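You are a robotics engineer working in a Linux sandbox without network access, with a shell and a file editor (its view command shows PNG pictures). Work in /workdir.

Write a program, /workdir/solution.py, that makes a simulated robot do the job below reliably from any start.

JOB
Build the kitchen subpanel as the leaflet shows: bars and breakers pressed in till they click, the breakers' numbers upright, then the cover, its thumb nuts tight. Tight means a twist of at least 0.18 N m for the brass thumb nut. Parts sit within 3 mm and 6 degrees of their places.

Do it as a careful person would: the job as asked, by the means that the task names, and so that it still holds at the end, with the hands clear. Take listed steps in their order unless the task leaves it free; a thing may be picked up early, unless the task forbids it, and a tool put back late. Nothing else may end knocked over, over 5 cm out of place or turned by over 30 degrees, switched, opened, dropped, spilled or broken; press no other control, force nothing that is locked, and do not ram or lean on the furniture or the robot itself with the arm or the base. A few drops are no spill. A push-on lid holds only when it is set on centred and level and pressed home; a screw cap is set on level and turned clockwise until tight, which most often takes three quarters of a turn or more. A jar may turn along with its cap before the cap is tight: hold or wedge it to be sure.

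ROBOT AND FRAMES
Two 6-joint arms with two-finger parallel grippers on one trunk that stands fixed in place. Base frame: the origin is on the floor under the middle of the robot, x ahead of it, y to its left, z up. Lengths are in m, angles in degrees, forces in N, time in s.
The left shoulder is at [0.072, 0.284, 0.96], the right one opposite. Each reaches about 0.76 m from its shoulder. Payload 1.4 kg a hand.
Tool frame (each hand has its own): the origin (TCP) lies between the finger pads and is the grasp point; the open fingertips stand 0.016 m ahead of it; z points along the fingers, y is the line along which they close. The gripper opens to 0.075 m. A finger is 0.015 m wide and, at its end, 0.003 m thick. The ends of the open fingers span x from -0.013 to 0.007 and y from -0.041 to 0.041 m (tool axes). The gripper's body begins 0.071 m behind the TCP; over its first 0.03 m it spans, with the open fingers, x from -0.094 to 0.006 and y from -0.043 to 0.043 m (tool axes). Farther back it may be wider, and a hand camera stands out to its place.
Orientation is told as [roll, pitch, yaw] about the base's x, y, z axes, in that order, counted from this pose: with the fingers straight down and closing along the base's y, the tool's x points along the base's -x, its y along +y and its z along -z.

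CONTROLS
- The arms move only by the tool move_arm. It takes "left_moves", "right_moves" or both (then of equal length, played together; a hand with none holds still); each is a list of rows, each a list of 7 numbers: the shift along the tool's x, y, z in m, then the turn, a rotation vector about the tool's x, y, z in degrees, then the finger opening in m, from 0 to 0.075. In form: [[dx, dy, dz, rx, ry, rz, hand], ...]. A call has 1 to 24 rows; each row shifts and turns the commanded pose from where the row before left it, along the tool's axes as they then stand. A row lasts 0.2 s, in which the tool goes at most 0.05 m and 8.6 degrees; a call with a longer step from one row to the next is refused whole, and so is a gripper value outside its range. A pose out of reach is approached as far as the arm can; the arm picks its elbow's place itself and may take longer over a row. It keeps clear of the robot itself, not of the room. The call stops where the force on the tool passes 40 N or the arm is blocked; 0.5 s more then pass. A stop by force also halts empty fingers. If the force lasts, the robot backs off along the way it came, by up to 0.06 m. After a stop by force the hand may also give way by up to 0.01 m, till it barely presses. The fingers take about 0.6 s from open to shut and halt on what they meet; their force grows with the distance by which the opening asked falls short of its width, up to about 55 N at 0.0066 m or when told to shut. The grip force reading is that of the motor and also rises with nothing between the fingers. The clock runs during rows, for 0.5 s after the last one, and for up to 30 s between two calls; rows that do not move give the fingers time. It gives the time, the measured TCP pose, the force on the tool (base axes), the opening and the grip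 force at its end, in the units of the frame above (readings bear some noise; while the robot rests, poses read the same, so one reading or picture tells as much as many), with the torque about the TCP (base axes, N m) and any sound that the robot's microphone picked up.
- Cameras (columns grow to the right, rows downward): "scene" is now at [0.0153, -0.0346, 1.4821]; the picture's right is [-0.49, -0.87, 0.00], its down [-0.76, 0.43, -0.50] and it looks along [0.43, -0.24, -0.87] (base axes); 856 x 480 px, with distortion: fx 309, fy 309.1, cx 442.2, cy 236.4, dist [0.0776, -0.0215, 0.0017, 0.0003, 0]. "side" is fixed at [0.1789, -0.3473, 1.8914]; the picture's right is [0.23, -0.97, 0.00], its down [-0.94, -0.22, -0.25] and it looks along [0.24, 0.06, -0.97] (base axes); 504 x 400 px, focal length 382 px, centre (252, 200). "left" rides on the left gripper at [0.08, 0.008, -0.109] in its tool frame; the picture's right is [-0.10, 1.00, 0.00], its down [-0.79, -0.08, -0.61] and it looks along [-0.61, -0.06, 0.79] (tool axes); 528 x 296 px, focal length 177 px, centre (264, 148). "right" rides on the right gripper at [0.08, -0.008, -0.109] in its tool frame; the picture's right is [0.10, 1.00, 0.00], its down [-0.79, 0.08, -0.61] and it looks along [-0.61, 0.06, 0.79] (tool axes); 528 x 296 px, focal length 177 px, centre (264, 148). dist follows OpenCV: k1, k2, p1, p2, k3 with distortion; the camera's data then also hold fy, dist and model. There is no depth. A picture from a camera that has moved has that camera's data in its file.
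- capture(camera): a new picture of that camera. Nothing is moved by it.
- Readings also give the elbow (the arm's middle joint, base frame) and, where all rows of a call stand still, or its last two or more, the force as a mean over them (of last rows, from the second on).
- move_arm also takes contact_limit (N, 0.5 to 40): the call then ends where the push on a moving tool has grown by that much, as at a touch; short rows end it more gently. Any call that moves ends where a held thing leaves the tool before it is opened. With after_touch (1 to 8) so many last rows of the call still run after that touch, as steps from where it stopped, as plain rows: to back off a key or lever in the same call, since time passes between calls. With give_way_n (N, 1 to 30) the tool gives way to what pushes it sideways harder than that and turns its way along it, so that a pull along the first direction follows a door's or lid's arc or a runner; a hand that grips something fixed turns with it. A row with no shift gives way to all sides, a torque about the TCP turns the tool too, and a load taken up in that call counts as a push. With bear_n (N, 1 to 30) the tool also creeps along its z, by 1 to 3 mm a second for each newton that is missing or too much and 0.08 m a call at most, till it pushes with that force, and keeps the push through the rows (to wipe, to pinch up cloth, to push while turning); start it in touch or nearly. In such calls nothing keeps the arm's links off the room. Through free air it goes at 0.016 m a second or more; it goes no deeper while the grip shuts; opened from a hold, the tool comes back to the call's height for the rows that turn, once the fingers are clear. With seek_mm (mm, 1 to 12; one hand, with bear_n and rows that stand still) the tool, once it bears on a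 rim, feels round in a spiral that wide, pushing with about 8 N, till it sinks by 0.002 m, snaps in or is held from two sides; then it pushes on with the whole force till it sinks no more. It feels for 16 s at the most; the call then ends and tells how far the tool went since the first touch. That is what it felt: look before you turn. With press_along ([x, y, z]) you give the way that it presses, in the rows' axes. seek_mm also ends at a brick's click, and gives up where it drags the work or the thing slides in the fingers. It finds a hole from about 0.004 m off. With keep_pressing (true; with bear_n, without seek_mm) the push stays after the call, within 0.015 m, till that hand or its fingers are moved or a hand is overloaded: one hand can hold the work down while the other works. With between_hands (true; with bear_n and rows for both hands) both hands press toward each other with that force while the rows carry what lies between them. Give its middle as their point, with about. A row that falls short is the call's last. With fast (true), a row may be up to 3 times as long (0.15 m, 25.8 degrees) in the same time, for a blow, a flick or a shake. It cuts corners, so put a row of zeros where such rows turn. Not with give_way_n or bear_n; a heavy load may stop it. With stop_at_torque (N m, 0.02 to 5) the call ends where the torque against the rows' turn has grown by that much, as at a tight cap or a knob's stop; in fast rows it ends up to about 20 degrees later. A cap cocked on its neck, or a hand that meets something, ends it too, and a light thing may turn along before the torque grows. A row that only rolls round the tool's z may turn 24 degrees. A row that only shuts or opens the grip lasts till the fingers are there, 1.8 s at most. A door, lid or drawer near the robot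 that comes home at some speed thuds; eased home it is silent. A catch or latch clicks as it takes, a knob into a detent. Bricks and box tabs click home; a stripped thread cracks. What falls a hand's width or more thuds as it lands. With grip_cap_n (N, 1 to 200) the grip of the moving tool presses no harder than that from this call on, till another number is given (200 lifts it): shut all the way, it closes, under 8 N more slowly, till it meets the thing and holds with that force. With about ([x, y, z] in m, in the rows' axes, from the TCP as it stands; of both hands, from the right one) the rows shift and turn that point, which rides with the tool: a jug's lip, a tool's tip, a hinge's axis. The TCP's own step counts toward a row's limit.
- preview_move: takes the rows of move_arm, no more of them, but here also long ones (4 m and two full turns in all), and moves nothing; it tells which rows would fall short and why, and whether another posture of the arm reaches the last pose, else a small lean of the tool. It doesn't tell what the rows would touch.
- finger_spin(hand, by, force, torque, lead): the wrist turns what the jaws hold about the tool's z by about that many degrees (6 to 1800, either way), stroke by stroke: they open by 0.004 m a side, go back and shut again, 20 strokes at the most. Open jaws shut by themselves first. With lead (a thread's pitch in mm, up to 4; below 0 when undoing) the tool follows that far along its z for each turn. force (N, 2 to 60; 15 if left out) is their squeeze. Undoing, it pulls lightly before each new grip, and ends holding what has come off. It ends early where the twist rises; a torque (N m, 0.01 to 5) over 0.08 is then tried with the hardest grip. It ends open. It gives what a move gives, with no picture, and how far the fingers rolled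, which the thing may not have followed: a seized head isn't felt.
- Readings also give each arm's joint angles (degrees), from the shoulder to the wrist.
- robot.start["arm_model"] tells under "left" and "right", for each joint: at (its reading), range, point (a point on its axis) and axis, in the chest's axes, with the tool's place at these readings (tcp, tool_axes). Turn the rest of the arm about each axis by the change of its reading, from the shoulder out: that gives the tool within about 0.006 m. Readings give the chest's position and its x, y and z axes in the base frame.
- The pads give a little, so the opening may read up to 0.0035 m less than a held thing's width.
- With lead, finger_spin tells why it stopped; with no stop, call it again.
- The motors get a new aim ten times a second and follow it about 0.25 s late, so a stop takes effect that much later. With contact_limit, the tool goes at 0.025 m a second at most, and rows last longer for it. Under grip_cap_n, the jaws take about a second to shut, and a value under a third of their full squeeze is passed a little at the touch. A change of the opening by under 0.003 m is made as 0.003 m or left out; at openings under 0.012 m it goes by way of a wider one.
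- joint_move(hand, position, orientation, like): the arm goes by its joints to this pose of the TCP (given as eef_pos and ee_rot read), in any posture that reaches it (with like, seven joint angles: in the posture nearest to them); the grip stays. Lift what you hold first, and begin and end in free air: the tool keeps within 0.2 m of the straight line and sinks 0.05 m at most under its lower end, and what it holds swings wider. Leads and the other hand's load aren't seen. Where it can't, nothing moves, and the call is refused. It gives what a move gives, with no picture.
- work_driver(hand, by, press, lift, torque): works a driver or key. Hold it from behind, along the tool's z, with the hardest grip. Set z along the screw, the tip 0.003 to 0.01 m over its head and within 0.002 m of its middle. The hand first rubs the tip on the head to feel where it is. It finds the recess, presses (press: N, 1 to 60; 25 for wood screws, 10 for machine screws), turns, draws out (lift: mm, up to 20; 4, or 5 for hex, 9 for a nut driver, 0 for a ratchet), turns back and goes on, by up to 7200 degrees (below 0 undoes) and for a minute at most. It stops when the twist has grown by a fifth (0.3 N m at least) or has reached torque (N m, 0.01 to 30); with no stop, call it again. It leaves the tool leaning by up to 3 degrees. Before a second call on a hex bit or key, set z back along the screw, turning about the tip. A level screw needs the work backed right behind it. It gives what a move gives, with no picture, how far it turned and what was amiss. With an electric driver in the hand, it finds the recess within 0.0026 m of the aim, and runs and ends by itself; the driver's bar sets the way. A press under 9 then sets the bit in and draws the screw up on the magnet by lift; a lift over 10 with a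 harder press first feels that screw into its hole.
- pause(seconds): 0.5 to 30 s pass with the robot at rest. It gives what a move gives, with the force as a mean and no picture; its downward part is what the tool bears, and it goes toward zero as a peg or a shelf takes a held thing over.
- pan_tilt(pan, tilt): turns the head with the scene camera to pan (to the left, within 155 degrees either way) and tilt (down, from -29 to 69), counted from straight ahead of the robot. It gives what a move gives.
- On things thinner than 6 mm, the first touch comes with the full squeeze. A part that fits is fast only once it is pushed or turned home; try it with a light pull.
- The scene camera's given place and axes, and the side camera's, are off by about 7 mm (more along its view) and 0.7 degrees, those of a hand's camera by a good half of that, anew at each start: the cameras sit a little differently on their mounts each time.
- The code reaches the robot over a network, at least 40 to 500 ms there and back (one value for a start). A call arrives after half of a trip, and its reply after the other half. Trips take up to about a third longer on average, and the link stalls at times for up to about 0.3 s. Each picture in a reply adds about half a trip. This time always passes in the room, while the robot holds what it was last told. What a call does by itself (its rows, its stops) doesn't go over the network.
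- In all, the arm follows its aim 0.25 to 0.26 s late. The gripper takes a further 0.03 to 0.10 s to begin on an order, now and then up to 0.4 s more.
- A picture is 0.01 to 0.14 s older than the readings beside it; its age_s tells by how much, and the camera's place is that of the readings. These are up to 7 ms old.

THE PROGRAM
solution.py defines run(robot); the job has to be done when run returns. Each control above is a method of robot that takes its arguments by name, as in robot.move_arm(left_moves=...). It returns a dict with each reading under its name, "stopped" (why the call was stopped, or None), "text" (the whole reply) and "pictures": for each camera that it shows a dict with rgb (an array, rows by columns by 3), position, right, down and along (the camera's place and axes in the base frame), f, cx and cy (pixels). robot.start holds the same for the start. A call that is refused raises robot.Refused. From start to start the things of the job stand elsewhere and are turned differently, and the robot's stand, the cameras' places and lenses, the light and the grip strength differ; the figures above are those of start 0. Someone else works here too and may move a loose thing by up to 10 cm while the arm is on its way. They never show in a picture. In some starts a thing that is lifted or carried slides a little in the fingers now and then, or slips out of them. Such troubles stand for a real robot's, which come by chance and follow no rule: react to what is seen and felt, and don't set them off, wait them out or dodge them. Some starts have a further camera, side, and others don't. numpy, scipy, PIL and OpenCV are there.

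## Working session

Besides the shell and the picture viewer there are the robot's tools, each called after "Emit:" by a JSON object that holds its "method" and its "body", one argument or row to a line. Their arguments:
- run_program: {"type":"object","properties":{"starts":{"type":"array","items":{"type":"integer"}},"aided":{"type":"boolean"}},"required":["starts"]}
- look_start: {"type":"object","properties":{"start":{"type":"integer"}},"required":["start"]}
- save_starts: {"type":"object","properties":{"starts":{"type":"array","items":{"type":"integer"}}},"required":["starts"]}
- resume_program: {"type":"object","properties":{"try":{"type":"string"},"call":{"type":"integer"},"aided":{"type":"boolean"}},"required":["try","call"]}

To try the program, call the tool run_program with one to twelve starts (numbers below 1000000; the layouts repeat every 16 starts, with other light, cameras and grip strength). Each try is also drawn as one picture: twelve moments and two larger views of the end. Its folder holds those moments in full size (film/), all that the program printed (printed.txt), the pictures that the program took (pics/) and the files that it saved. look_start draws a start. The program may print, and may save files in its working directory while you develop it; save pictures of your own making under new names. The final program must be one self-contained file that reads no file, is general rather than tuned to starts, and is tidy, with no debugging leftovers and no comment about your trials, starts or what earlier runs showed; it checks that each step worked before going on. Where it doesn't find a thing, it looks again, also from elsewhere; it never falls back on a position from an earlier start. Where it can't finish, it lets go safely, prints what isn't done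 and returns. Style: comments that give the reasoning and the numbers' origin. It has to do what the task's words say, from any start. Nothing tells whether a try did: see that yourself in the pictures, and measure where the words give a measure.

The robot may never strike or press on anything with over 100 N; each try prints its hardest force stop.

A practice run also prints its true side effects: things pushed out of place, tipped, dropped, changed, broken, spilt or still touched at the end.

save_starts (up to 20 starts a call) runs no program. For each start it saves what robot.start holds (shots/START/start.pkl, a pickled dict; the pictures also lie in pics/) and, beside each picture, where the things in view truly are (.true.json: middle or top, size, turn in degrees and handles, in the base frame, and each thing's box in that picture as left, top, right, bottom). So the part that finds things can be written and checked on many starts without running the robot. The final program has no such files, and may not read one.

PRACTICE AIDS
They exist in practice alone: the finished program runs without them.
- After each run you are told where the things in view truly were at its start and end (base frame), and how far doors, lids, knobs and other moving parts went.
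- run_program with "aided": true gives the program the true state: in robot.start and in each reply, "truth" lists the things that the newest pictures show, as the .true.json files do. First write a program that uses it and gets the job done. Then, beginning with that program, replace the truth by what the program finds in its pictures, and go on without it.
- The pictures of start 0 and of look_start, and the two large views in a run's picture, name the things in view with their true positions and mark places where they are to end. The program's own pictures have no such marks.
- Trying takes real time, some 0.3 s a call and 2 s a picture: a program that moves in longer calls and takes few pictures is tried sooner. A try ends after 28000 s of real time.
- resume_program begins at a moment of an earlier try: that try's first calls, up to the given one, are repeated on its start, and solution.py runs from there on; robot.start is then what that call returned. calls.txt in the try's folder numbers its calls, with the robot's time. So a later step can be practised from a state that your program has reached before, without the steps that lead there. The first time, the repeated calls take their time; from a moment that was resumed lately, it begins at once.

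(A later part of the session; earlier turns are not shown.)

```bash
cd /workdir; cat src/work.py
```

```text
from plan import *


def widest(cell, thing, tools, width, most=0.02):
    """The widest opening, up to most beyond the thing's width, at which the gripper keeps clear at these poses."""
    openings = np.minimum(width + np.arange(most, 0.005, -0.002), 0.075)
    gaps = [hand_gap(np.array(tools), opening, cell.solids(thing)[1:]).min() for opening in openings]
    return openings[np.argmax(np.minimum(gaps, 0.004) + 0.3 * openings)]


def approach(cell, thing, T, width, opening):
    """The pose just clear of a thing from which the gripper has the most room on its way to the grasp T."""
    ways = np.array([mix * np.array([0, 0, 1]) - (1 - mix) * T[:3, 2] for mix in (1, 0.67, 0.33, 0)])
    ways = pose(ways[:, None] / np.linalg.norm(ways, axis=1)[:, None, None] * np.arange(0.004, 0.041, 0.004)[:, None]) @ T
    way = max(ways, key=lambda tools: np.minimum(hand_gap(tools, opening, cell.solids()[1:]), 0.008).sum())
    clear = hand_gap(way, max(width - 0.008, 0), [(thing.kind.blocks, thing.T)]) > 0.006
    return way[max(clear.argmax(), 2) if clear.any() else -1]


def look_closely(cell, arm, thing):
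    """Brings the map of a thing and its neighbours, and the tool's place among them, up to date.

    If the thing isn't there, it is looked for elsewhere, and the answer is False."""
    cam = arm.picture()
    snap(cell, ("close", cell.things.index(thing)))  #dev
    located = cell.locate(arm, cam)
    if not examine(cell, arm, cam, thing) and not examine(cell, arm, cam, thing, 0.13):
        cell.phantoms.append((thing.name, thing.middle))
        look_again(cell, arm, thing, thing.middle)
        return False
    if thing.resting:
        # That the thing rests on the bench tells the camera's height and tilt, also where the box is out of sight.
        shapes, things = cell.scene(cam, arm)
        k = things.index(thing)
        fit = Fit(cam, shapes, [k, 0] if located else [k], [k], diagonal(loose(0.002, 0.3), planar(thing.T, 0.003, rad(2))), BENCH, False)
        thing.T = fit.things[k][1]
        arm.believe(cam.T)
        note("close", "located" if located else "", cell.last_locate[0], "%.2f" % cell.last_locate[1], fmt(cell.last_locate[2][:3]), fmt(fit.x[:3] * 1e3))  #dev
    for other in cell.things:
        if other is not thing and other.T is not None and not other.home and np.linalg.norm(other.middle - thing.middle) < 0.13:
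            old = other.T
            fit = cell.refit(arm, cam, other, 0.003, 3)
            if fit.share.max() < 0.45:
                other.T, other.sure = old, False
                # A neighbour in good view that doesn't match may lie another way, and so be in the fingers' way.
                if fit.count > 100 and other.name != "cover":
                    examine(cell, arm, cam, other, 0.03)
    return True


def moved(A, B):
    """Whether two poses differ by more than a plan's slack."""
    return np.linalg.norm((A - B)[:3, 3]) > 0.015 or np.linalg.norm((A - B)[:3, :3]) > 0.3


def take(cell, arm, thing, g):
    """Picks a thing up with its grasp number g. Returns False if a look shows that the plan no longer holds."""
    G, width, planned = thing.kind.tools[g], thing.kind.widths[g], thing.T
    arm.grip(widest(cell, thing, [planned @ G], width))
    cell.travel(arm, arm.solve(lookout(planned @ G))[0])
    if not look_closely(cell, arm, thing):
        thing.blame(g, 1.0)
        return False
    thing.T = min(thing.T @ thing.kind.turns, key=lambda T: np.linalg.norm(T - planned))
    T = thing.T @ G
    opening = widest(cell, thing, [T], width)
    if moved(T, planned @ G) or not np.isfinite(strain(*arm.solve(T), 0.5)) or hand_gap(T[None], opening, cell.solids(thing)[1:])[0] < 0:
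        note("replan", fmt(six(inv(planned) @ thing.T)), strain(*arm.solve(T), 0.5))  #dev
        thing.blame(g, 0.2)
        return False
    arm.grip(opening)
    hover = approach(cell, thing, T, width, opening)
    arm.line(hover, speed=0.06)
    arm.settle(hover, 0.0018, PAD, tries=3)
    thing.sure = False
    arm.line(T, speed=0.04)
    if arm.settle(T, 0.0018, PAD, 0.8) < 0.005:
        arm.grip(0)
    note("gripped", fmt(six(inv(T) @ arm.tool())), "w %.1f of %.1f, open %.0f" % (arm.width * 1e3, width * 1e3, opening * 1e3), fmt((hover - T)[:3, 3] * 1e3, 0))  #dev
    # The pads give by up to 3.5 mm.
    if not -0.005 < arm.width - width < 0.002:
        arm.grip(opening)
        arm.line(hover, lookout(T))
        raise Setback("the fingers missed")
    # The pads have turned and pushed the thing's faces into line with their own.
    off = inv(T) @ arm.tool()
    cell.held, cell.origin, arm.load = thing, thing.T if thing.resting else None, arm.width
    cell.grasp = cell.anchor = G @ pose(off[:3, 3] * (1, 0, 1), rot(1, logm(off[:3, :3])[1]))
    cell.down, cell.slid = -T[2, :3], False
    arm.line(up(arm.tool(), 0.03))
    return True


def drag(cell, thing, after, start, end):
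    """Draws a thing over the bench with the shut fingertips on its top, from start to end, towards the pose after."""
    planned = thing.T
    cost, arm, tools, tip = drag_hand(cell, np.linspace(start, end, 3), cell.solids(thing))
    note("drag", thing.name, "%.1f" % cost, arm.hand, fmt(start[:2] * 1e3, 0), fmt((end - start)[:2] * 1e3, 0))  #dev
    arm.grip(0)
    cell.travel(arm, arm.solve(lookout(tools[0]))[0])
    if not look_closely(cell, arm, thing):
        return
    thing.T = min(thing.T @ thing.kind.turns, key=lambda T: np.linalg.norm(T - planned))
    if moved(thing.T, planned):
        return
    shift = pose(apply(thing.T @ inv(planned), start) - start)
    tools, thing.sure, thing.pulled = shift @ tools, False, thing.pulled + 1
    # Pads grip better than the bench does, so a few newtons take the thing along; a two-pole breaker slips at 3 N.
    force, way = 6 if "green" in thing.name else 4, (end - start) / np.linalg.norm(end - start)
    arm.settle(arm.over(tools[0], 0.008, tip), 0.002, tip, turn=0.01)
    arm.push((0, 0, -force), tip, arm.lower(tools[0], tip))
    arm.line(*tools[1:], speed=0.04, touch=True, bend=arm.bend(force * (0.5 * way - (0, 0, 1)), tip))
    thing.T = shift @ after
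    arm.relax()
    arm.line(up(arm.tool(), 0.02), lookout(arm.tool()))
    look_closely(cell, arm, thing)


def watch(cell, arm, T):
    """Looks at the held thing and the box. Returns the thing's shift and turn from pose T, and whether it showed."""
    cam = arm.picture()
    snap(cell, "watch")  #dev
    share = refit_held(cell, arm, cam)
    cell.locate(arm, cam)
    miss = offset(T, arm.tool() @ inv(cell.grasp))
    note("watch", mmd(miss), "held %.2f" % share, fmt(six(inv(cell.anchor) @ cell.grasp)), "slid" * cell.slid, cell.last_locate[0], "%.2f" % cell.last_locate[1], truly(cell, cell.held, arm.tool() @ inv(cell.grasp)))  #dev
    cell.scene(cam, arm); show(cell, cam, [cell.held.T], cell.held)  #dev
    return miss, share > 0.1


def align(cell, arm, T, height, within, turn=0.03, tries=5):
    """Brings the held thing to where it will sink by this height to pose T, by pictures of it and of the box."""
    for k in range(tries + 1):
        hover = arm.over(T @ cell.grasp, height, cell.foot)
        if k and arm.settle(hover, within, cell.foot, turn=turn, tries=0) < within:
            return
        if k < tries:
            arm.settle(hover, 0.7 * within, cell.foot, turn=turn)
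            if not watch(cell, arm, hover @ inv(cell.grasp))[1]:
                raise Setback("the camera doesn't see what the hand holds")


def carry(cell, arm, poses, fees, entry, height):
    """Takes the held thing to about this height over that of the poses which suits the grasp best, and returns the pose."""
    there, solids = None, cell.solids()
    for _ in range(4):
        tools = poses @ cell.grasp
        cost = fees + strain(*arm.solve(tools), 0.5)
        if entry is not None:
            cost += strain(*arm.solve(entry @ tools), 0.3) / 2 + 9 * blind(up(tools, 0.01), up(tools, 0.01), solids[1:])
        some = np.isfinite(cost)
        if some.any():
            cost[some] += tightness([arm], tools[some], np.full(some.sum(), arm.width), solids)[0]
        if not np.isfinite(cost.min()):
            break
        if there is not None and cost[there] < cost.min() + 1.5:
            return poses[there]
        there = cost.argmin()
        note("carry to", there, "%.1f" % cost[there])  #dev
        cell.travel(arm, arm.solve(arm.over(tools[there], height, cell.foot))[0])
        watch(cell, arm, poses[there])
    raise Setback("the grasp doesn't suit the place")


def touch_down(cell, arm, T, force):
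    """Lowers the held thing to pose T and lets it bear with a force. Returns its shift and turn from T."""
    joints = arm.lower(T @ cell.grasp, cell.foot)
    pre = offset(T, arm.tool() @ inv(cell.grasp))  #dev
    arm.push((0, 0, -force), cell.foot, joints)
    mid = offset(T, arm.tool() @ inv(cell.grasp))  #dev
    arm.relax()
    note("down", mmd(pre), mmd(mid), mmd(offset(T, arm.tool() @ inv(cell.grasp))))  #dev
    return offset(T, arm.tool() @ inv(cell.grasp))


def let_go(cell, arm, T):
    """Opens the fingers on the held thing, which comes to rest at T, and draws the hand away."""
    thing, tool, width = cell.held, arm.tool(), arm.width + 0.001
    opening = widest(cell, thing, [tool], width, 0.014)
    cell.held, thing.T, thing.sure = None, T, False
    arm.grip(opening)
    arm.line(approach(cell, thing, tool, width, opening), lookout(tool), speed=0.06)


def put_down(cell, arm, T):
    """Sets the held thing on the bench: at pose T, or elsewhere if there is none or the way it is held doesn't allow that."""
    thing = cell.held
    stops, tolls = stops_for(cell, thing)
    # Held so that it can't be set on any face, it is let go with its lowest corner, or the fingers', just over the bench.
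    tools = pose(stops[::7, None, :3, 3], rot(2, rad([-60, 0, 60])) @ rot(1, rad(-30)) @ DOWN).reshape(-1, 4, 4)
    balls = cell.balls(arm)
    tools[:, 2, 3] += BENCH + 0.002 - (apply(tools, balls[:, :3])[..., 2] - balls[:, 3]).min(1)
    if T is not None:
        stops, tolls = np.concatenate([[T], stops]), np.r_[0, 4 + tolls + np.linalg.norm(stops - T, axis=(1, 2))]
    T = carry(cell, arm, np.concatenate([stops, tools @ inv(cell.grasp)]), np.r_[tolls, np.full(len(tools), 30)], None, 0.03)
    arm.settle(arm.over(T @ cell.grasp, 0.012, cell.foot), 0.003, cell.foot, turn=0.06)
    let_go(cell, arm, pose(touch_down(cell, arm, T, 2.0)[:3] * (1, 1, 0)) @ T)
    if not thing.resting:
        look_again(cell, arm, thing, thing.middle)


def fingertips(cell, S, spots, opening):
    """The arm, the tool pose and the point between the fingertips that press on one of the spots with the least bend in the joints.

    The tips stand side by side along the box, and the hand leans about that line, so both bear and the part can't tip."""
    yaws, leans, points = (v.ravel() for v in np.mgrid[-30:31:5, -70:31:2, :len(spots)])
    R = S[:3, :3] @ rot(2, rad(yaws)) @ rot(1, rad(leans)) @ DOWN
    low = FINGERS[((R @ FINGERS[:, :3].T)[:, 2] - FINGERS[:, 3]).argmin(1)]
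    tips = low[:, :3] * (1, 0, 1) - low[:, 3:4] * R[:, 2]
    tools = pose(apply(S, spots)[points] - (R @ tips[..., None])[..., 0], R)
    room, options = crowding(hand_gap(up(tools, 0.004), opening, cell.solids()) + 0.001) + 0.2 * points, []
    for arm in cell.arms:
        joints, spare = arm.solve(tools)
        bends = np.abs(jacobian(arm.hand, joints, tips)[:, 2] / STIFFNESS)
        cost = strain(joints, spare) + 300 * bends.max(1) + 200 * bends.sum(1) + 400 * bends[:, 4:].sum(1) + np.where(spare > 0.011, 0, 9)
        options += zip(cost + room, [arm] * len(R), tools, tips)
    note("fingertip cost %.1f" % min(o[0] for o in options))  #dev
    return min(options, key=lambda option: option[0])[1:]


def force_home(cell, arm, S, tip, joints, sweep):
    """Presses harder and harder from these joint readings, till the part in the seat S clicks. Returns whether it did.

    The push has to aim at the middle of the part's foot. Its line is uncertain, so it sweeps round by these slopes."""
    clicks, way = cell.clicks, S[:3, 3] - apply(arm.tool(), tip)
    # The joints' friction turns the push outward by about 4 degrees.
    way = way / -way[2] - 0.07 * np.array([np.cos(joints[0]), np.sin(joints[0]), 0])
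    ways = way + np.array([(0, 0), (1, 0), (0, 1), (-1, 0), (0, -1), (1, 0), (0, 0)]) * sweep @ S[:3, :2].T
    # At 11.5 degrees of bend in a joint the arm stops as blocked, and at 40 N by force.
    most = ways * np.minimum(rad(11) / np.abs(arm.bend(ways, tip)).max(1, keepdims=True), 32)
    for share in (0.45, 0.75, 1, 1):
        with contextlib.suppress(Stopped):
            arm.push([*share * most, 0.2 * most[0]], tip, joints, 0.07)
        slid = (apply(arm.tool(), tip) - S[:3, 3])[:2]
        note("press", "%.1f" % (share * -most[0, 2]), fmt(way, 2), fmt(slid * 1e3), fmt(share * -most[:5, 2], 0), arm.reply["stopped"], "snap" * (cell.clicks > clicks))  #dev
        if cell.clicks > clicks or np.linalg.norm(slid) > 0.014:
            break
    return cell.clicks > clicks


def press(cell, thing, S):
    """Presses a part into its seat S with the fingertips on its top. Returns whether it clicked."""
    # The spots lie a little short of the middle, since the tips roll outward under load; a breaker's toggle may be in the way.
    opening, spots, sweep = ((0.008, [(-0.002, 0, 0.024)], (0.17, 0.35)) if "bar" in thing.name else
                             (0.012, [(x, 0, NOSE / 1000) for x in (0.001, 0.004, 0.007)], (0.2, 0.08)))
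    thing.T = S
    arm, T, tip = fingertips(cell, S, spots, opening)
    arm.grip(opening)
    cell.travel(arm, arm.solve(arm.over(T, 0.025, tip))[0])
    cam = arm.picture()
    snap(cell, ("press", cell.things.index(thing)))  #dev
    cell.locate(arm, cam)
    claim(cell, cam, thing)
    for shift, turn in ((0.002, 2), (0.005, 4)):
        poses, merits, borne = judge(cell, arm, cam, thing, either_way(thing, [S]), shift, turn)
        best = merits.argmax()
        note("seated", fmt(six(inv(S) @ poses[best])), *[fmt(v, 2) for v in cell.last_judge[::2]], borne[best], arm.hand, "lean %.0f" % np.degrees(np.arccos(-T[2, 2])), truly(cell, thing, poses[best]))  #dev
        if borne[best]:
            break
    show(cell, cam, [poses[best]], thing)  #dev
    thing.T = poses[best] if borne[best] else None
    if thing.T is None or not on_seat(thing, S):
        return False
    miss, length = offset(S, thing.T, spots[0])[:3], S[:3, thing.kind.size[:2].argmax()]
    start = pose(miss) @ T
    arm.settle(arm.over(start, 0.008, tip), 0.0012, tip, turn=0.01)
    joints, drawn = arm.lower(start, tip), 0.0
    arm.push((0, 0, -4), tip, joints)
    if abs(miss @ length) > 0.0028:
        # A part that far off may stand on the funnel's rim, and would shoot away: it is first drawn along under a light push.
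        before = arm.tool()
        arm.push(-4.5 * np.sign(miss @ length) * length - (0, 0, 6), tip, joints)
        arm.push((0, 0, -4), tip, joints)
< truncated lines 274-313 >
... arm.tool() @ inv(cell.grasp))))  #dev
            arm.line(*[rolled(S, side, *step) @ cell.grasp for step in ((0.009, 2.5), (0.02, 2), (0.028, 1))], speed=0.02, touch=True,
                     bend=arm.bend(toward - (0, 0, 1), low))
            note("between", mmd(offset(rolled(S, side, 0.028, 1), arm.tool() @ inv(cell.grasp))))  #dev
            if offset(rolled(S, side, 0.028, 1) @ cell.grasp, arm.tool(), low)[2] < 0.007:
                return
        arm.line(arm.over(start @ cell.grasp, 0.02, low), speed=0.05)
    raise Setback("the breaker doesn't get between its neighbours")


def fit_breaker(cell, arm, thing, S):
    sides = neighbours(cell, S, thing.kind.size[1])
    carry(cell, arm, *goals_for(cell, thing.name, S), 0.06 if sides else 0.03)
    if len(sides) == 2:
        slip_between(cell, arm, S, sides[0])
    elif sides:
        beside = S @ pose((0, -0.007 * sides[0], 0.025)) @ cell.grasp
        arm.line(up(beside, 0.047))
        arm.settle(up(beside, 0.047), 0.003, cell.foot, tries=2)
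        arm.line(beside, speed=0.05)
    # Over a neighbour the fingers can't go all the way down: from there the breaker slides.
    solids = cell.solids()
    end = next(up(S, h) for h in np.arange(0, 0.03, 0.001) if hand_gap(up(S, h)[None] @ cell.grasp, arm.width + 0.008, solids)[0] > 0.001)
    for _ in range(3):
        align(cell, arm, end, 0.008 if sides else 0.022, 0.0015, 0.02, 3)
        touch_down(cell, arm, end, 2.0)
        # The tray's funnel takes the breaker from 3.2 mm off.
        miss = watch(cell, arm, end)[0]
        if np.abs(miss[:2]).max() < 0.0035 and miss[2] < 0.005:
            return let_go(cell, arm, S)
    raise Setback("the breaker doesn't find its place")


def slide_on(cell, arm, end, depth, turn):
    """Sets the held thing on its studs and lets it down them, by this depth, to the pose end."""
    top, angles = up(end, depth), np.arange(0, 4.1 * np.pi, np.pi / 6)
    for _ in range(4):
        align(cell, arm, top, 0.01, 0.001, turn, 5)
        note("aligned", mmd(offset(top, arm.tool() @ inv(cell.grasp))))  #dev
        for radius in (0, 0.002, 0.004):
            if radius:
                # It rests on a stud's tip: it feels round under a light push, till the hole comes by.
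                spiral = np.c_[np.cos(angles), np.sin(angles), 0 * angles] * np.linspace(radius - 0.002, radius, len(angles))[:, None]
                arm.line(*pose(spiral) @ up(top, -0.003) @ cell.grasp, speed=0.012, touch=True, bend=arm.bend((0, 0, -1), cell.foot))
                note("spiral", radius, mmd(offset(top, arm.tool() @ inv(cell.grasp))))  #dev
            elif touch_down(cell, arm, up(top, -0.004), 1.0)[2] > 0.0045:
                continue
            if offset(top, arm.tool() @ inv(cell.grasp))[2] < -0.0015:
                arm.line(end @ cell.grasp, speed=0.02, touch=True, bend=arm.bend((0, 0, -1), cell.foot))
                if watch(cell, arm, end)[0][2] < 0.0045:
                    return
        arm.line(up(arm.tool(), 0.008), arm.over(top @ cell.grasp, 0.015, cell.foot), speed=0.04)
        watch(cell, arm, top)
    raise Setback("it doesn't find its studs")


def fit_cover(cell, arm, thing, S):
    carry(cell, arm, *goals_for(cell, thing.name, S), 0.045)
    slide_on(cell, arm, S, STUD_TIP / 1000 - RIM / 1000, 0.12)
    let_go(cell, arm, S)


def check_cover(cell, thing, S):
    """Looks from both sides whether the cover lies on the box's rim."""
    misses = []
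    for arm, y in zip(cell.arms, (0.1, -0.1)):
        for cam in hand_view(cell, arm, (-0.03, y, 0.06), (-0.2, y, 0.2)):
            thing.T = S
            if cell.locate(arm, cam) and cell.refit(arm, cam, thing, 0.002, 1, 2).share.max() > 0.4:
                misses.append(np.linalg.norm(offset(S, thing.T, (-0.03, y, 0))[:3]))
            note("cover", fmt(six(inv(S) @ thing.T)), fmt(cell.last_locate[3:], 2), misses, truly(cell, thing, thing.T))  #dev
            show(cell, cam, [thing.T], thing)  #dev
    thing.T = S if np.mean(misses or 1) < 0.003 else None
    return thing.T is not None


def best_stroke(cell, thing, S):
    """The arm and the tool poses of the longest clockwise stroke round a stud, the hand leaning about its closing axis."""
    grasps = thing.kind.tools[thing.kind.tools[:, 1, 1] > 0]
    tools = up(S, 0.002) @ pose(R=rot(2, -rad(np.arange(0, 360, 5)))) @ grasps[:, None]
    flat, solids, options = tools.reshape(-1, 4, 4), cell.solids(thing), []
    gap = np.minimum(hand_gap(flat, 0.026, solids), hand_gap(flat, 0.044, solids))
    for arm in cell.arms:
        joints, spare = arm.solve(flat)
        cost = np.where((gap > 0.003) & (spare > 0.008), strain(joints, spare, 1.5), np.inf).reshape(len(grasps), -1)
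        for row, way in zip(np.tile(cost, 2), np.tile(tools, (1, 2, 1, 1))):
            for first in np.nonzero(np.isinf(row[:-1]) & np.isfinite(row[1:]))[0][:2] + 1:
                count = np.isinf(np.r_[row[first:], np.inf]).argmax()
                options.append((count - row[first:first + count].mean(), arm, way[first:first + count]))
    return max(options, key=lambda option: option[0], default=(0, None, None))[1:]


def nut_height(cell, arm, thing, way):
    """Goes to look at a nut from the start of its stroke. Returns how far it stands over the cover."""
    S = thing.T
    cell.travel(arm, arm.solve(lookout(way[0]))[0])
    cam = arm.picture()
    cell.locate(arm, cam)
    shapes, things = cell.scene(cam, arm)
    k = things.index(thing)
    fit = Fit(cam, shapes, [k], [k], diagonal(np.zeros((6, 0)), np.diag([0.0003, 0.0003, 0.005, 0.005, 0.005, 0])), BENCH)
    note("nut height", fmt(fit.x[6:9] * 1e3), "%.2f" % fit.share[k], cell.last_locate[0], "%.2f" % cell.last_locate[1], truly(cell, thing, S))  #dev
    show(cell, cam, [fit.things[k][1]], thing)  #dev
    return fit.x[8]


def stroke(arm, way, squeeze, twist, turning):
    """Grips a nut and turns it along the way till the twist grows by so much. Returns the degrees turned, and whether it did."""
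    arm.grip(0, grip_cap_n=squeeze)
    if not 0.021 < arm.width < 0.028:
        raise Setback("no nut between the fingers")
    start, tight = arm.tool(), False
    try:
        arm.follow(arm.solve(way[1:])[0], touch=True, turning=turning, stop_at_torque=twist)
    except Stopped as stop:
        tight = "torque" in str(stop)
        if not tight:
            raise
    finally:
        note("stroke", squeeze, tight, "w %.1f f %.0f" % (arm.width * 1e3, arm.reply[arm.hand + "_gripper_force"]), "tz %.2f" % arm.reply[arm.hand + "_torque"][2], fmt(six(inv(way[-1]) @ arm.tool())), arm.reply.get("heard"))  #dev
        k = np.linalg.norm(way - arm.tool(), axis=(1, 2)).argmin()
        arm.grip(0.044, grip_cap_n=200)
    arm.follow(arm.solve(way[k::-1])[0])
    return 5 * k, tight


def tighten(cell, thing, S):
    """Runs a nut down its stud and tightens it. Returns whether it is tight on the cover."""
    arm, way = best_stroke(cell, thing, S)
    if arm is None:
        return False
    arm.grip(0.044)
    thing.T = S
    before = nut_height(cell, arm, thing, way)
    arm.line(up(way[0], 0.025), up(way[0], THREAD), speed=0.06)
    turned, firm, done = 0, False, False
    while not done and turned < 360 * (TURNS + 3):
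        here = up(way, THREAD * max(1 - turned / 360 / TURNS, 0))
        # Squeezed with 25 N the pads slip at about 0.35 N m, which spares the thread when the nut comes home at speed.
        # Then the full grip and a slow turn have to meet 0.3 N m at once: well over the 0.18 asked for.
        by, tight = stroke(arm, here[:6], 200, 0.3, 8) if firm else stroke(arm, here, 25, 0.2, 37)
        turned, done, firm = turned + by, firm and tight, tight
    note("turned", turned, done)  #dev
    arm.line(up(arm.tool(), 0.025))
    # A nut that binds early stands high. The height seen is off by up to 3 mm, but by the same before and after.
    after = nut_height(cell, arm, thing, way)
    return done and (turned > 180 * TURNS or after < 0.0025 or before - after > 0.003)


def fit_nut(cell, arm, thing, S):
    end = carry(cell, arm, *goals_for(cell, thing.name, S), 0.03)
    slide_on(cell, arm, end, (STUD_TIP - RIM - 2) / 1000 - THREAD, 0.03)
    let_go(cell, arm, end)


# For each sort of part: how it is brought onto its seat, and how it is made fast there.
METHODS = dict(bar=(fit_bar, press), breaker=(fit_breaker, press), cover=(fit_cover, check_cover), nut=(fit_nut, tighten))


def transfer(cell, thing, steps, S):
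    """Carries out a plan's first step. If that is also its last, and there is a seat S, the thing goes onto that."""
    note("plan", thing.name, desc(thing, steps))  #dev
    arm, g, thing.T, goal = steps[0]
    try:
        if take(cell, arm, thing, g):
            if len(steps) > 1 or S is None:
                put_down(cell, arm, goal)
            else:
                METHODS[thing.name.split()[-1]][0](cell, arm, thing, S)
    except Setback:
        thing.blame(g, 1.5)
        raise


def next_move(cell, things, goals, S=None, spared=()):
    """The move that best helps one of the things towards the goal poses, as a function to call; None if there is none."""
    cost, steps, thing = min(((*plan(cell, t, *goals), t) for t in things), key=lambda option: option[0])
    hardship = effort(cell, thing, thing.T, cell.solids(thing)) if steps else np.inf
    note("next", thing.name, "%.1f %.1f" % (cost, hardship))  #dev
    # A thing that is hard to grasp where it lies is first pulled to a better place.
    for t in things if not steps else [thing] if hardship > 4 else []:
        cost, pull = plan_pull(cell, t) if t.resting and t.name != "cover" else (np.inf, None)
        if cost + t.pulled < hardship:
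            return functools.partial(drag, cell, t, *pull)
    if steps:
        return functools.partial(transfer, cell, thing, steps, S)
    # Where neither works, it is hemmed in: that neighbour goes whose absence, with that of the nearer ones, frees it.
    for t in things if len(spared) < 2 else ():
        others = [o for o in cell.things if o.T is not None and not o.home and o is not t and o not in spared and o.name != "cover"]
        others = sorted(others, key=lambda o: np.linalg.norm(o.middle - t.middle))[:5]
        for k, other in enumerate(others):
            if plan(cell, t, *goals, without=others[:k + 1])[1] or t.resting and plan_pull(cell, t, others[:k + 1])[1]:
                move = next_move(cell, [other], (*stops_for(cell, other, avoid=[(t.middle, 0.2), (other.middle, 0.1)]), None), spared=(*spared, t))
                if move:
                    return move
    return None


def choose(cell, name, S):
    """The next move for a part of this name and its seat S, or None."""
    loose = [t for t in cell.things if t.T is not None and not t.home]
    # What lies behind the box is fetched out first: to get at it, the hand's camera has to dip into the empty box.
    bench, _, *fixed = cell.solids(*loose)
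    built = [block("steel", 100, 150, (0, STUD_TIP + 5))], cell.box
    for t in loose:
        if t.name != name and apply(inv(cell.box), t.middle)[0] > 0.1:
            if effort(cell, t, t.T, [bench, built, *fixed]) > effort(cell, t, t.T, [bench, *fixed]) + 4:
                if move := next_move(cell, [t], (*stops_for(cell, t), None)):
                    return move
    things = [t for t in loose if t.name == name]
    # One that is in the box already would be in another's way.
    things = [t for t in things if not t.resting] or things
    return next_move(cell, things, goals_for(cell, name, S), S) if things else None


def recover(cell):
    """Frees the hand after a setback: what it has lost is looked for, and what it holds is put back."""
    arm, thing, cell.arm.load = cell.arm, cell.held, 0.0
    arm.relax()
    where = arm.tool()
    arm.line(up(where, 0.04), speed=0.06)
    if thing and arm.width < 0.005:
        cell.held = None
        look_again(cell, arm, thing, where[:3, 3])
    elif thing:
        arm.load = arm.width
        put_down(cell, arm, cell.origin)


def on_seat(thing, S):
    """Whether a thing stands on the seat S, or up its stud, give or take what a picture from afar leaves open."""
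    miss = min((offset(S, T) for T in thing.T @ thing.kind.turns), key=lambda miss: np.linalg.norm(miss[3:]))
    return np.linalg.norm(miss / (0.005, 0.005, 0.009, 0.15, 0.15, 0.2)) < 1


def install(cell, name, S):
    """Brings a part of this name to its seat S and makes it fast, deciding anew after every move. Returns whether that worked."""
    troubled, failures = False, 0
    for _ in range(30):
        try:
            if troubled:
                recover(cell)
            troubled = False
            save(cell, name)  #dev
            things = [t for t in cell.things if t.name == name and not t.home and t.T is not None]
            thing = next((t for t in things if on_seat(t, S)), None)
            # After three vain tries a part is taken out and set in afresh, but a nut is never pulled at.
            if thing and (failures % 4 < 3 or "nut" in name):
                failures += 1
                if METHODS[name.split()[-1]][1](cell, thing, S):
                    thing.T, thing.home = S, True
                    return True
                note("NOT FAST", name)  #dev
                if thing.T is None:
                    look_again(cell, cell.arm, thing, S[:3, 3])
            elif move := choose(cell, name, S):
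                failures += bool(thing)
                move()
            else:
                note("NO MOVE", name, len(things))  #dev
                failures += 3
                for t in things:
                    t.T, t.mishaps = None, 0.0
                survey(cell)
        except Setback as setback:
            note("SETBACK", name, setback)  #dev
            troubled = True
        if failures > 8 and not troubled:
            break
    return False


def begin(cell):
    """Finds the box, calibrates both arms on it and finds the parts. Returns whether there is a box."""
    cell.things = [Thing(name) for name in TELLTALE for part, _ in LEAFLET if part == name]
    cams = [find_box(cell)]
    if cell.box is not None:
        for arm in cell.arms:
            cams += cell.calibrate(arm)
        survey(cell, cams)
    return cell.box is not None


def stand_down(cell):
    """Puts down what a hand may still hold, and takes both hands away."""
    for step in (recover, recover, *[functools.partial(Cell.park, arm=arm) for arm in cell.arms * 2]):
        if cell.held or step is not recover:
            with contextlib.suppress(Setback):
                step(cell)


def run(robot):
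    cv2.setNumThreads(1)
    cell, left = Cell(robot), list(LEAFLET)
    try:
        if begin(cell):
            while left and install(cell, left[0][0], cell.box @ left[0][1]):
                left.pop(0)
    except Setback as setback:
        print("Stopped:", setback)
    stand_down(cell)
    print("Not done: " + ", ".join(name for name, _ in left) if left else "The subpanel is built.")
```

```bash
cd /workdir; sed -n 268,320p src/work.py
```

```text
    arm.push((0, 0, -4), tip, joints)
    if abs(miss @ length) > 0.0028:
        # A part that far off may stand on the funnel's rim, and would shoot away: it is first drawn along under a light push.
        before = arm.tool()
        arm.push(-4.5 * np.sign(miss @ length) * length - (0, 0, 6), tip, joints)
        arm.push((0, 0, -4), tip, joints)
        drawn = abs(offset(before, arm.tool(), tip)[:3] @ length)
        note("drawn %.1f" % (drawn * 1e3))  #dev
    clicked = drawn < 0.002 and force_home(cell, arm, S, tip, joints, sweep)
    arm.relax()
    arm.line(up(arm.tool(), 0.025))
    return clicked


def fit_bar(cell, arm, thing, S):
    goal = carry(cell, arm, *goals_for(cell, thing.name, S), 0.025)
    # Tilted, it is drawn against the pocket's near wall, or its far edge would fall on the funnel.
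    bearing = (0, 0, -3.5) - S[:3, 0] * (goal[2, 2] < 0.999)
    for _ in range(3):
        align(cell, arm, goal, 0.012, 0.0014, tries=3)
        joints, ends = arm.lower(goal @ cell.grasp, cell.foot), []
        # The bar is worked to and fro along its length. In the pocket it then moves only by what the arm gives.
        for forces in ((0, 4), (-4,), (4,), (0,)):
            arm.push(bearing + np.outer(forces, S[:3, 1]), cell.foot, joints, 0.04)
            ends.append(apply(arm.tool(), cell.foot) @ S[:3, 1])
        arm.relax()
        note("worked", fmt((np.array(ends) - S[:3, 3] @ S[:3, 1]) * 1e3))  #dev
        # The pocket's funnel takes each end of the bar from 3.2 mm off.
        miss = watch(cell, arm, goal)[0]
        if ends[2] - ends[1] < 0.0055 and abs(miss[0]) + abs(miss[5]) * thing.kind.size[1] / 2 < 0.003 and np.abs(miss[1:3]).max() < 0.0065:
            return let_go(cell, arm, S)
        arm.line(arm.over(goal @ cell.grasp, 0.014, cell.foot))
    raise Setback("the bar doesn't find its pocket")


def slip_between(cell, arm, S, side):
    """Two neighbours leave a breaker 0.8 mm a side. So it goes in rolled: low edge first, then sliding down one of them."""
    low, toward = apply(inv(cell.grasp), (0, side * 0.0123, 0)), side * S[:3, 1]
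    for _ in range(4):
        start = rolled(S, side, 0.004, 7, 0.004)
        align(cell, arm, start, 0.017, 0.0015, 0.04, 3)
        arm.lower(start @ cell.grasp, low)
        note("edge down", fmt(six(inv(start) @ arm.tool() @ inv(cell.grasp))))  #dev
        if offset(start @ cell.grasp, arm.tool(), low)[2] < 0.0035:
            arm.line(rolled(S, side, 0.006, 7) @ cell.grasp, speed=0.01, touch=True, bend=arm.bend(2 * toward - (0, 0, 0.5), low))
            note("edge across", fmt(six(inv(rolled(S, side, 0.006, 7)) @ arm.tool() @ inv(cell.grasp))))  #dev
            arm.line(*[rolled(S, side, *step) @ cell.grasp for step in ((0.009, 2.5), (0.02, 2), (0.028, 1))], speed=0.02, touch=True,
                     bend=arm.bend(toward - (0, 0, 1), low))
            note("between", mmd(offset(rolled(S, side, 0.028, 1), arm.tool() @ inv(cell.grasp))))  #dev
            if offset(rolled(S, side, 0.028, 1) @ cell.grasp, arm.tool(), low)[2] < 0.007:
                return
        arm.line(arm.over(start @ cell.grasp, 0.02, low), speed=0.05)
    raise Setback("the breaker doesn't get between its neighbours")
```

```bash
cd /workdir; cat src/plan.py
```

```text
from search import *


def lookout(T):
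    """Where the tool waits, and its camera looks, before it goes to the grasp T: high enough for a view from 30 degrees up."""
    height = np.clip(0.085 - T[..., 2, :3] @ (EYE - PAD - (0, 0, 0.03)), 0.025, 0.085)
    return pose(np.multiply.outer(height, (0, 0, 1))) @ back(T, 0.03)


def blind(views, tools, solids):
    """Whether something stands between the camera, with the tool at each of the views, and the pads' place at the tool poses."""
    sight = np.linspace(apply(views, EYE[None])[:, 0], apply(tools, PAD[None])[:, 0], 24, axis=1)[:, 1:-2]
    return clearance(sight, np.full(sight.shape[1], 0.003), solids, 0.001) < 0


def crowding(gap):
    """A cost for little room: none from 5 mm on, and no go under 1 mm, the arm's usual error."""
    return np.where(gap > 0.001, 3 * np.maximum(1 - gap / 0.005, 0) ** 2, np.inf)


def room_at(kind, poses, solids):
    """The gap between the solids and a part at each of these poses, all of one way to rest."""
    points = kind.footprint(kind.rest(poses[0]))
    return clearance(apply(poses, points), np.zeros(len(points)), solids[1:])


def stops_for(cell, thing, without=(), avoid=()):
    """Poses on the bench in which a thing may be put down, well apart and near enough to an arm, and a toll for each.

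    avoid: points, each with the distance to keep from it."""
    kind, solids = thing.kind, cell.solids(thing, *without)
    grid = lattice((BENCH_FRONT + 0.05, -0.56, 0.012), (0.1, 0.44, 0.012), 0.012)[::2]
    P = apply(cell.box, grid)
    hulls = [([(np.min([b[0] for b in blocks], 0), np.max([b[1] for b in blocks], 0))], T) for blocks, T in solids[1:]]
    room = clearance(P[:, None], np.zeros(1), hulls, 0.2) - np.sort(kind.size)[1] / 2
    reach = np.min([np.linalg.norm(P[:, :2] - base[:2], axis=1) for base in BASE.values()], 0)
    score = np.where((room > 0.004) & (reach < 0.56), np.minimum(room, 0.07) - 0.02 * np.abs(grid[:, 1]), -np.inf)
    for point, radius in avoid:
        score[np.linalg.norm(P - point, axis=1) < radius] = -np.inf
    spots = foremost(pose(P * (1, 1, 0) + (0, 0, BENCH)), score, 18, 0.06).reshape(-1, 1, 4, 4)
    stops = [(spots @ pose(R=rot(2, rad(np.arange(0, 360, 30)))) @ T).reshape(-1, 4, 4) for T in kind.rests]
    gaps = np.concatenate([room_at(kind, poses, solids) if len(poses) else [] for poses in stops])
    tolls = 0.6 * (1 - gaps / 0.03) + np.repeat(kind.fees, len(stops[0]))
    return np.concatenate(stops)[gaps > 0.007], tolls[gaps > 0.007]


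def tightness(arms, tools, widths, solids):
    """For each arm, the cost of the little room that it has at these grasps and on its way from them."""
    openings = np.minimum(widths + 0.008, 0.075)
    gap = np.minimum(hand_gap(tools, openings, solids[1:]), hand_gap(lookout(tools), openings, solids) - 0.004)
    gap = np.minimum(gap, hand_gap(tools, openings, solids[:1]) + 0.002)
    return [crowding(np.minimum(gap, clearance(link_balls(arm, arm.solve(tools)[0]), np.full(5, 0.04), solids)))
            + 0.2 * strain(*arm.solve(lookout(tools))) + 3 * blind(lookout(tools), tools, solids[1:]) for arm in arms]


def plan(cell, thing, goals, fees, entry=None, without=()):
    """The cheapest way to bring a thing to one of the goal poses, with stops on the bench to take it anew.

    Returns the cost and the steps, each (arm, grasp number, pose to take it at, pose to leave it at)."""
    kind, solids = thing.kind, cell.solids(thing, *without)
    stops, tolls = stops_for(cell, thing, without)
    starts = thing.T @ kind.turns
    poses, first, last = np.concatenate([starts, stops, goals]), len(starts), len(starts) + len(stops)
    usable = kind.clear[kind.rest(poses)]
    usable[:first] = True
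    if entry is not None:
        usable[last:] = kind.final
    cost, (p, g) = np.full((2,) + usable.shape, np.inf, np.float32), np.nonzero(usable)
    for a, arm in enumerate(cell.arms):
        tools = poses[p] @ kind.tools[g]
        cost[a, p, g] = strain(*arm.solve(tools)) + (kind.risks + thing.mishaps)[g] / 2 + 0.3 * (1 + tools[:, 2, 2])
        if entry is not None:
            fit = p >= last
            cost[a, p[fit], g[fit]] += strain(*arm.solve(entry @ tools[fit]), 0.5) / 2

    def check(p):
        """Adds what takes long to work out, and so is worked out only for poses that a plan wants."""
        g = np.nonzero(np.isfinite(cost[:, p]).any(0))[0]
        if len(g):
            tools = poses[p] @ kind.tools[g]
            cost[:, p, g] += tightness(cell.arms, tools, kind.widths[g], solids)
            if entry is not None and p >= last:
                cost[:, p, g[blind(up(tools, 0.01), up(tools, 0.01), solids[1:])]] = np.inf

    checked = set()
    while True:
        # What it costs from each pose on, by going back from the goals; each pick costs 1.5.
        togo = [np.r_[np.full(last, np.inf), fees].astype(np.float32)]
        for _ in range(4):
            held = (cost + togo[-1][:, None]).min(1, keepdims=True)
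            togo.append(np.r_[((cost + held).min((0, 2)) + 1.5)[:last] + np.r_[np.zeros(first), tolls], fees].astype(np.float32))
        p, steps = togo[-1][:first].argmin(), []
        total, wanted = togo[-1][p], {p}
        if not np.isfinite(total):
            return total, None
        while p < last:
            ahead = cost + togo[-2 - len(steps)][:, None]
            a, g = np.unravel_index((cost[:, p] + ahead.min(1)).argmin(), cost[:, p].shape)
            order = np.argsort(ahead[a, :, g])[:6]
            steps.append((cell.arms[a], g, poses[p], poses[order[0]]))
            p = order[0]
            wanted |= {p} if p in checked else set(order)
        if wanted <= checked:
            return total, steps
        for p in (wanted | set(range(first)) | set(range(last, len(poses))[:24])) - checked:
            check(p)
            checked.add(p)


def drag_hand(cell, points, solids):
    """The cost, the arm, the poses of its shut gripper and the point of that which best follow these points on top of a thing."""
    yaws, leans, rolls = rad(np.mgrid[-45:46:15, 0:71:7, -110:111:22].reshape(3, -1))
    options = []
    for arm in cell.arms:
        R = rot(2, np.arctan2(*(points.mean(0) - BASE[arm.hand])[1::-1]) + yaws) @ rot(1, -leans) @ rot(2, rolls) @ DOWN
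        low = FINGERS[((R @ FINGERS[:, :3].T)[:, 2] - FINGERS[:, 3]).argmin(1)]
        tips = low[:, :3] - low[:, 3:4] * R[:, 2]
        tools = pose(points[:, None] - (R @ tips[..., None])[..., 0], R)
        cost = strain(*arm.solve(tools)).max(0) + strain(*arm.solve(lookout(tools[0]))) / 4 + leans / 2 + 200 * np.maximum(0.014 - tips[:, 2], 0)
        for some in np.array_split(np.argsort(cost)[:min(np.isfinite(cost).sum(), 240)], 6):
            if len(some):
                costs = cost[some] + crowding(hand_gap(up(tools[:, some], 0.005).reshape(-1, 4, 4), 0.0, solids).reshape(-1, len(some)).min(0))
                k = some[costs.argmin()]
                options.append((costs.min(), arm, tools[:, k], tips[k]))
                if costs.min() <= cost[some[-1]]:
                    break
    return min(options, key=lambda option: option[0], default=(np.inf,))


def pulls(kind, T, solids):
    """What straight pulls with a fingertip on top can do to a part that rests at T: (pose after, start, end) for each.

    The part follows the finger like a trailer. How fast it swings round was measured on a breaker."""
    rest = kind.rests[kind.rest(T)]
    half, middle = np.abs(rest[:3, :3]) @ kind.size / 2, apply(rest, kind.middle)
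    flat, starts = np.array([(0, 0, 0), (1, 0, 0), (-1, 0, 0), (0, 1, 0), (0, -1, 0)]) * 0.0055, []
    lo, hi = np.sort(apply(rest, [b[:2] for b in kind.blocks]), 1).transpose(1, 0, 2)
    for spot in (middle + half * 0.7 * np.mgrid[-1:2, -1:2, 0:1].reshape(3, -1).T) * (1, 1, 0):
        tops = [(hi[:, 2] * ((lo <= p) & (p <= hi))[:, :2].all(1)).max() for p in spot + flat]
        if np.ptp(tops) < 0.001 < tops[0]:
            starts.append(apply(T @ inv(rest), spot + (0, 0, tops[0])))
    angles = rad(np.arange(0, 360, 30))
    steps = np.tile(0.015 * np.c_[np.cos(angles), np.sin(angles), 0 * angles], (len(starts), 1))
    starts = np.repeat(np.reshape(starts, (-1, 3)), len(angles), 0)
    poses, ends, found = np.tile(T, (len(starts), 1, 1)), starts, []
    least = min(room_at(kind, T[None], solids)[0] - 0.0005, 0.005)
    for k in range(12):
        if len(poses):
            lever = (ends - apply(poses, kind.centre[None])[:, 0]) * (1, 1, 0)
            turn = np.cross(lever, steps)[:, 2] / (1.2 * half[:2] @ half[:2] + (lever ** 2).sum(1))
            poses, ends = pose(ends + steps, rot(2, turn)) @ pose(-ends) @ poses, ends + steps
            free = (room_at(kind, poses, solids) > least) & (apply(inv(solids[0][1]), ends)[:, 0] > BENCH_FRONT + 0.05)
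            poses, starts, ends, steps = poses[free], starts[free], ends[free], steps[free]
            # A pull of one step would be lost in the arm's give.
            found += zip(poses, starts, ends) if k else []
    return found


def effort(cell, thing, T, solids):
    """The cost of the easiest grasp on a thing that rests at T."""
    kind = thing.kind
    g = kind.clear[kind.rest(T)]
    tools = (T @ kind.turns[::len(kind.turns) // 8 + 1, None] @ kind.tools[g]).reshape(-1, 4, 4)
    widths, risks = (np.resize(v[g], len(tools)) for v in (kind.widths, kind.risks + thing.mishaps))
    costs = np.array([strain(*arm.solve(tools)) + risks for arm in cell.arms])
    some = np.nonzero(costs.min(0) < 4)[0]
    return (costs[:, some] + tightness(cell.arms, tools[some], widths[some], solids)).min() if len(some) else np.inf


def plan_pull(cell, thing, without=()):
    """The cost of up to three pulls that bring a thing to where it is easy to take, and the first of them."""
    kind, solids, rng = thing.kind, cell.solids(thing, *without), np.random.default_rng(int(cell.arm.reply["t"]))

    def hand_cost(T, start, end):
        return drag_hand(cell, np.linspace(start, end, 3), solids)[0]

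    parents, seen = [(0.0, thing.T, None)], set()
    for _ in range(3):
        children = []
        for cost, T, first in parents:
            children += [(cost + 1 + 6 * np.linalg.norm(pull[2] - pull[1]), first or pull, pull) for pull in pulls(kind, T, solids)]
        fresh, best = [], (np.inf, None)
        for cost, first, pull in sorted(children, key=lambda child: child[0]):
            key = tuple((pull[0][:2] / (0.4, 0.4, 0.4, 0.02)).round().ravel())
            if key not in seen and cost < best[0] - 0.5 and len(fresh) < 500:
                seen.add(key), fresh.append((cost, first, pull))
                # The swing is uncertain by some ten degrees.
                middle = apply(pull[0], kind.middle)
                for turn in (0, -0.2, 0.2):
                    if cost < best[0]:
                        cost += effort(cell, thing, pose(middle, rot(2, turn)) @ pose(-middle) @ pull[0], solids) / 2
                if cost < best[0]:
                    best = min(best, (cost + hand_cost(*pull) / 2, first), key=lambda option: option[0])
        if best[1] is not None:
            return best
        parents = [(cost + hand_cost(*pull) / 2, pull[0], first) for cost, first, pull in (fresh[k] for k in rng.permutation(len(fresh))[:16])]
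        parents = [parent for parent in parents if np.isfinite(parent[0])]
    return np.inf, None


def seat(x, y, z):
    return pose(np.array([x, y, z]) / 1000)


def blade(k):
    return seat(0, (4.5 - k) * PITCH, TRAY_FLOOR)


# The leaflet's steps 2 to 8: each part and its seat in the box's frame. Blades count from the left.
LEAFLET = ([("ground bar", seat(*POCKETS[0][:2], POCKET_FLOOR))] + [("neutral bar", seat(x, y, POCKET_FLOOR)) for x, y, _ in POCKETS[1:]]
           + [("green breaker", blade(3.5))] + [("red breaker", blade(k)) for k in (0, 5, 6)]
           + [("blue breaker", blade(k)) for k in (1, 7, 9)] + [("white breaker", blade(k)) for k in (2, 8)]
           + [("cover", seat(0, 0, RIM))] + [("thumb nut", seat(x, y, RIM + 2)) for x, y in STUDS])


# A nut drops down its stud till it is six turns of 1 mm from the cover.
THREAD, TURNS = 0.0056, 6


def neighbours(cell, S, width):
    """The sides (1 left, -1 right) on which a breaker of this width has a fitted one next to its seat."""
    offsets = [(inv(S) @ t.T)[1, 3] for t in cell.things if t.home and "breaker" in t.name]
    return [np.sign(y) for y in offsets if abs(y) < width / 2 + 0.03]


def rolled(S, side, depth, roll, gap=0.0):
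    """A breaker rolled towards one side: its low edge so deep under that neighbour's top, its face so far from it."""
    edge = pose((0, side * 0.0123, 0))
    return S @ pose((0, side * (0.0008 - gap - depth * np.tan(rad(roll))), NOSE / 1000 - depth)) @ edge @ pose(R=rot(0, -side * rad(roll))) @ inv(edge)


def goals_for(cell, name, S):
    """The poses in which a part may be let go over its seat S, a fee for each, and the move back to where it comes from."""
    kind = KINDS[name]
    if "bar" in name:
        # Beyond the upright hand's reach a bar goes in tilted on its near edge; under 31 degrees it falls onto its foot.
        tilts, edge = np.arange(0, 25, 4), pose((-0.007, 0, 0))
        poses = S @ pose(np.outer(tilts > 0, (-0.001, 0, 0))) @ edge @ pose(R=rot(1, -rad(tilts))) @ inv(edge)
        return (poses[:, None] @ kind.turns).reshape(-1, 4, 4), np.repeat((tilts / 12) ** 2, 2), pose((0, 0, 0.012))
    if "breaker" in name:
        sides, goal = neighbours(cell, S, kind.size[1]), up(S, 0.014)
        return goal[None], np.zeros(1), (rolled(S, sides[0], -0.012, 7) if len(sides) == 2 else up(S, 0.05)) @ inv(goal)
    return up(S, 0.002 if name == "cover" else THREAD) @ kind.turns, np.zeros(len(kind.turns)), pose((0, 0, 0.025))
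```

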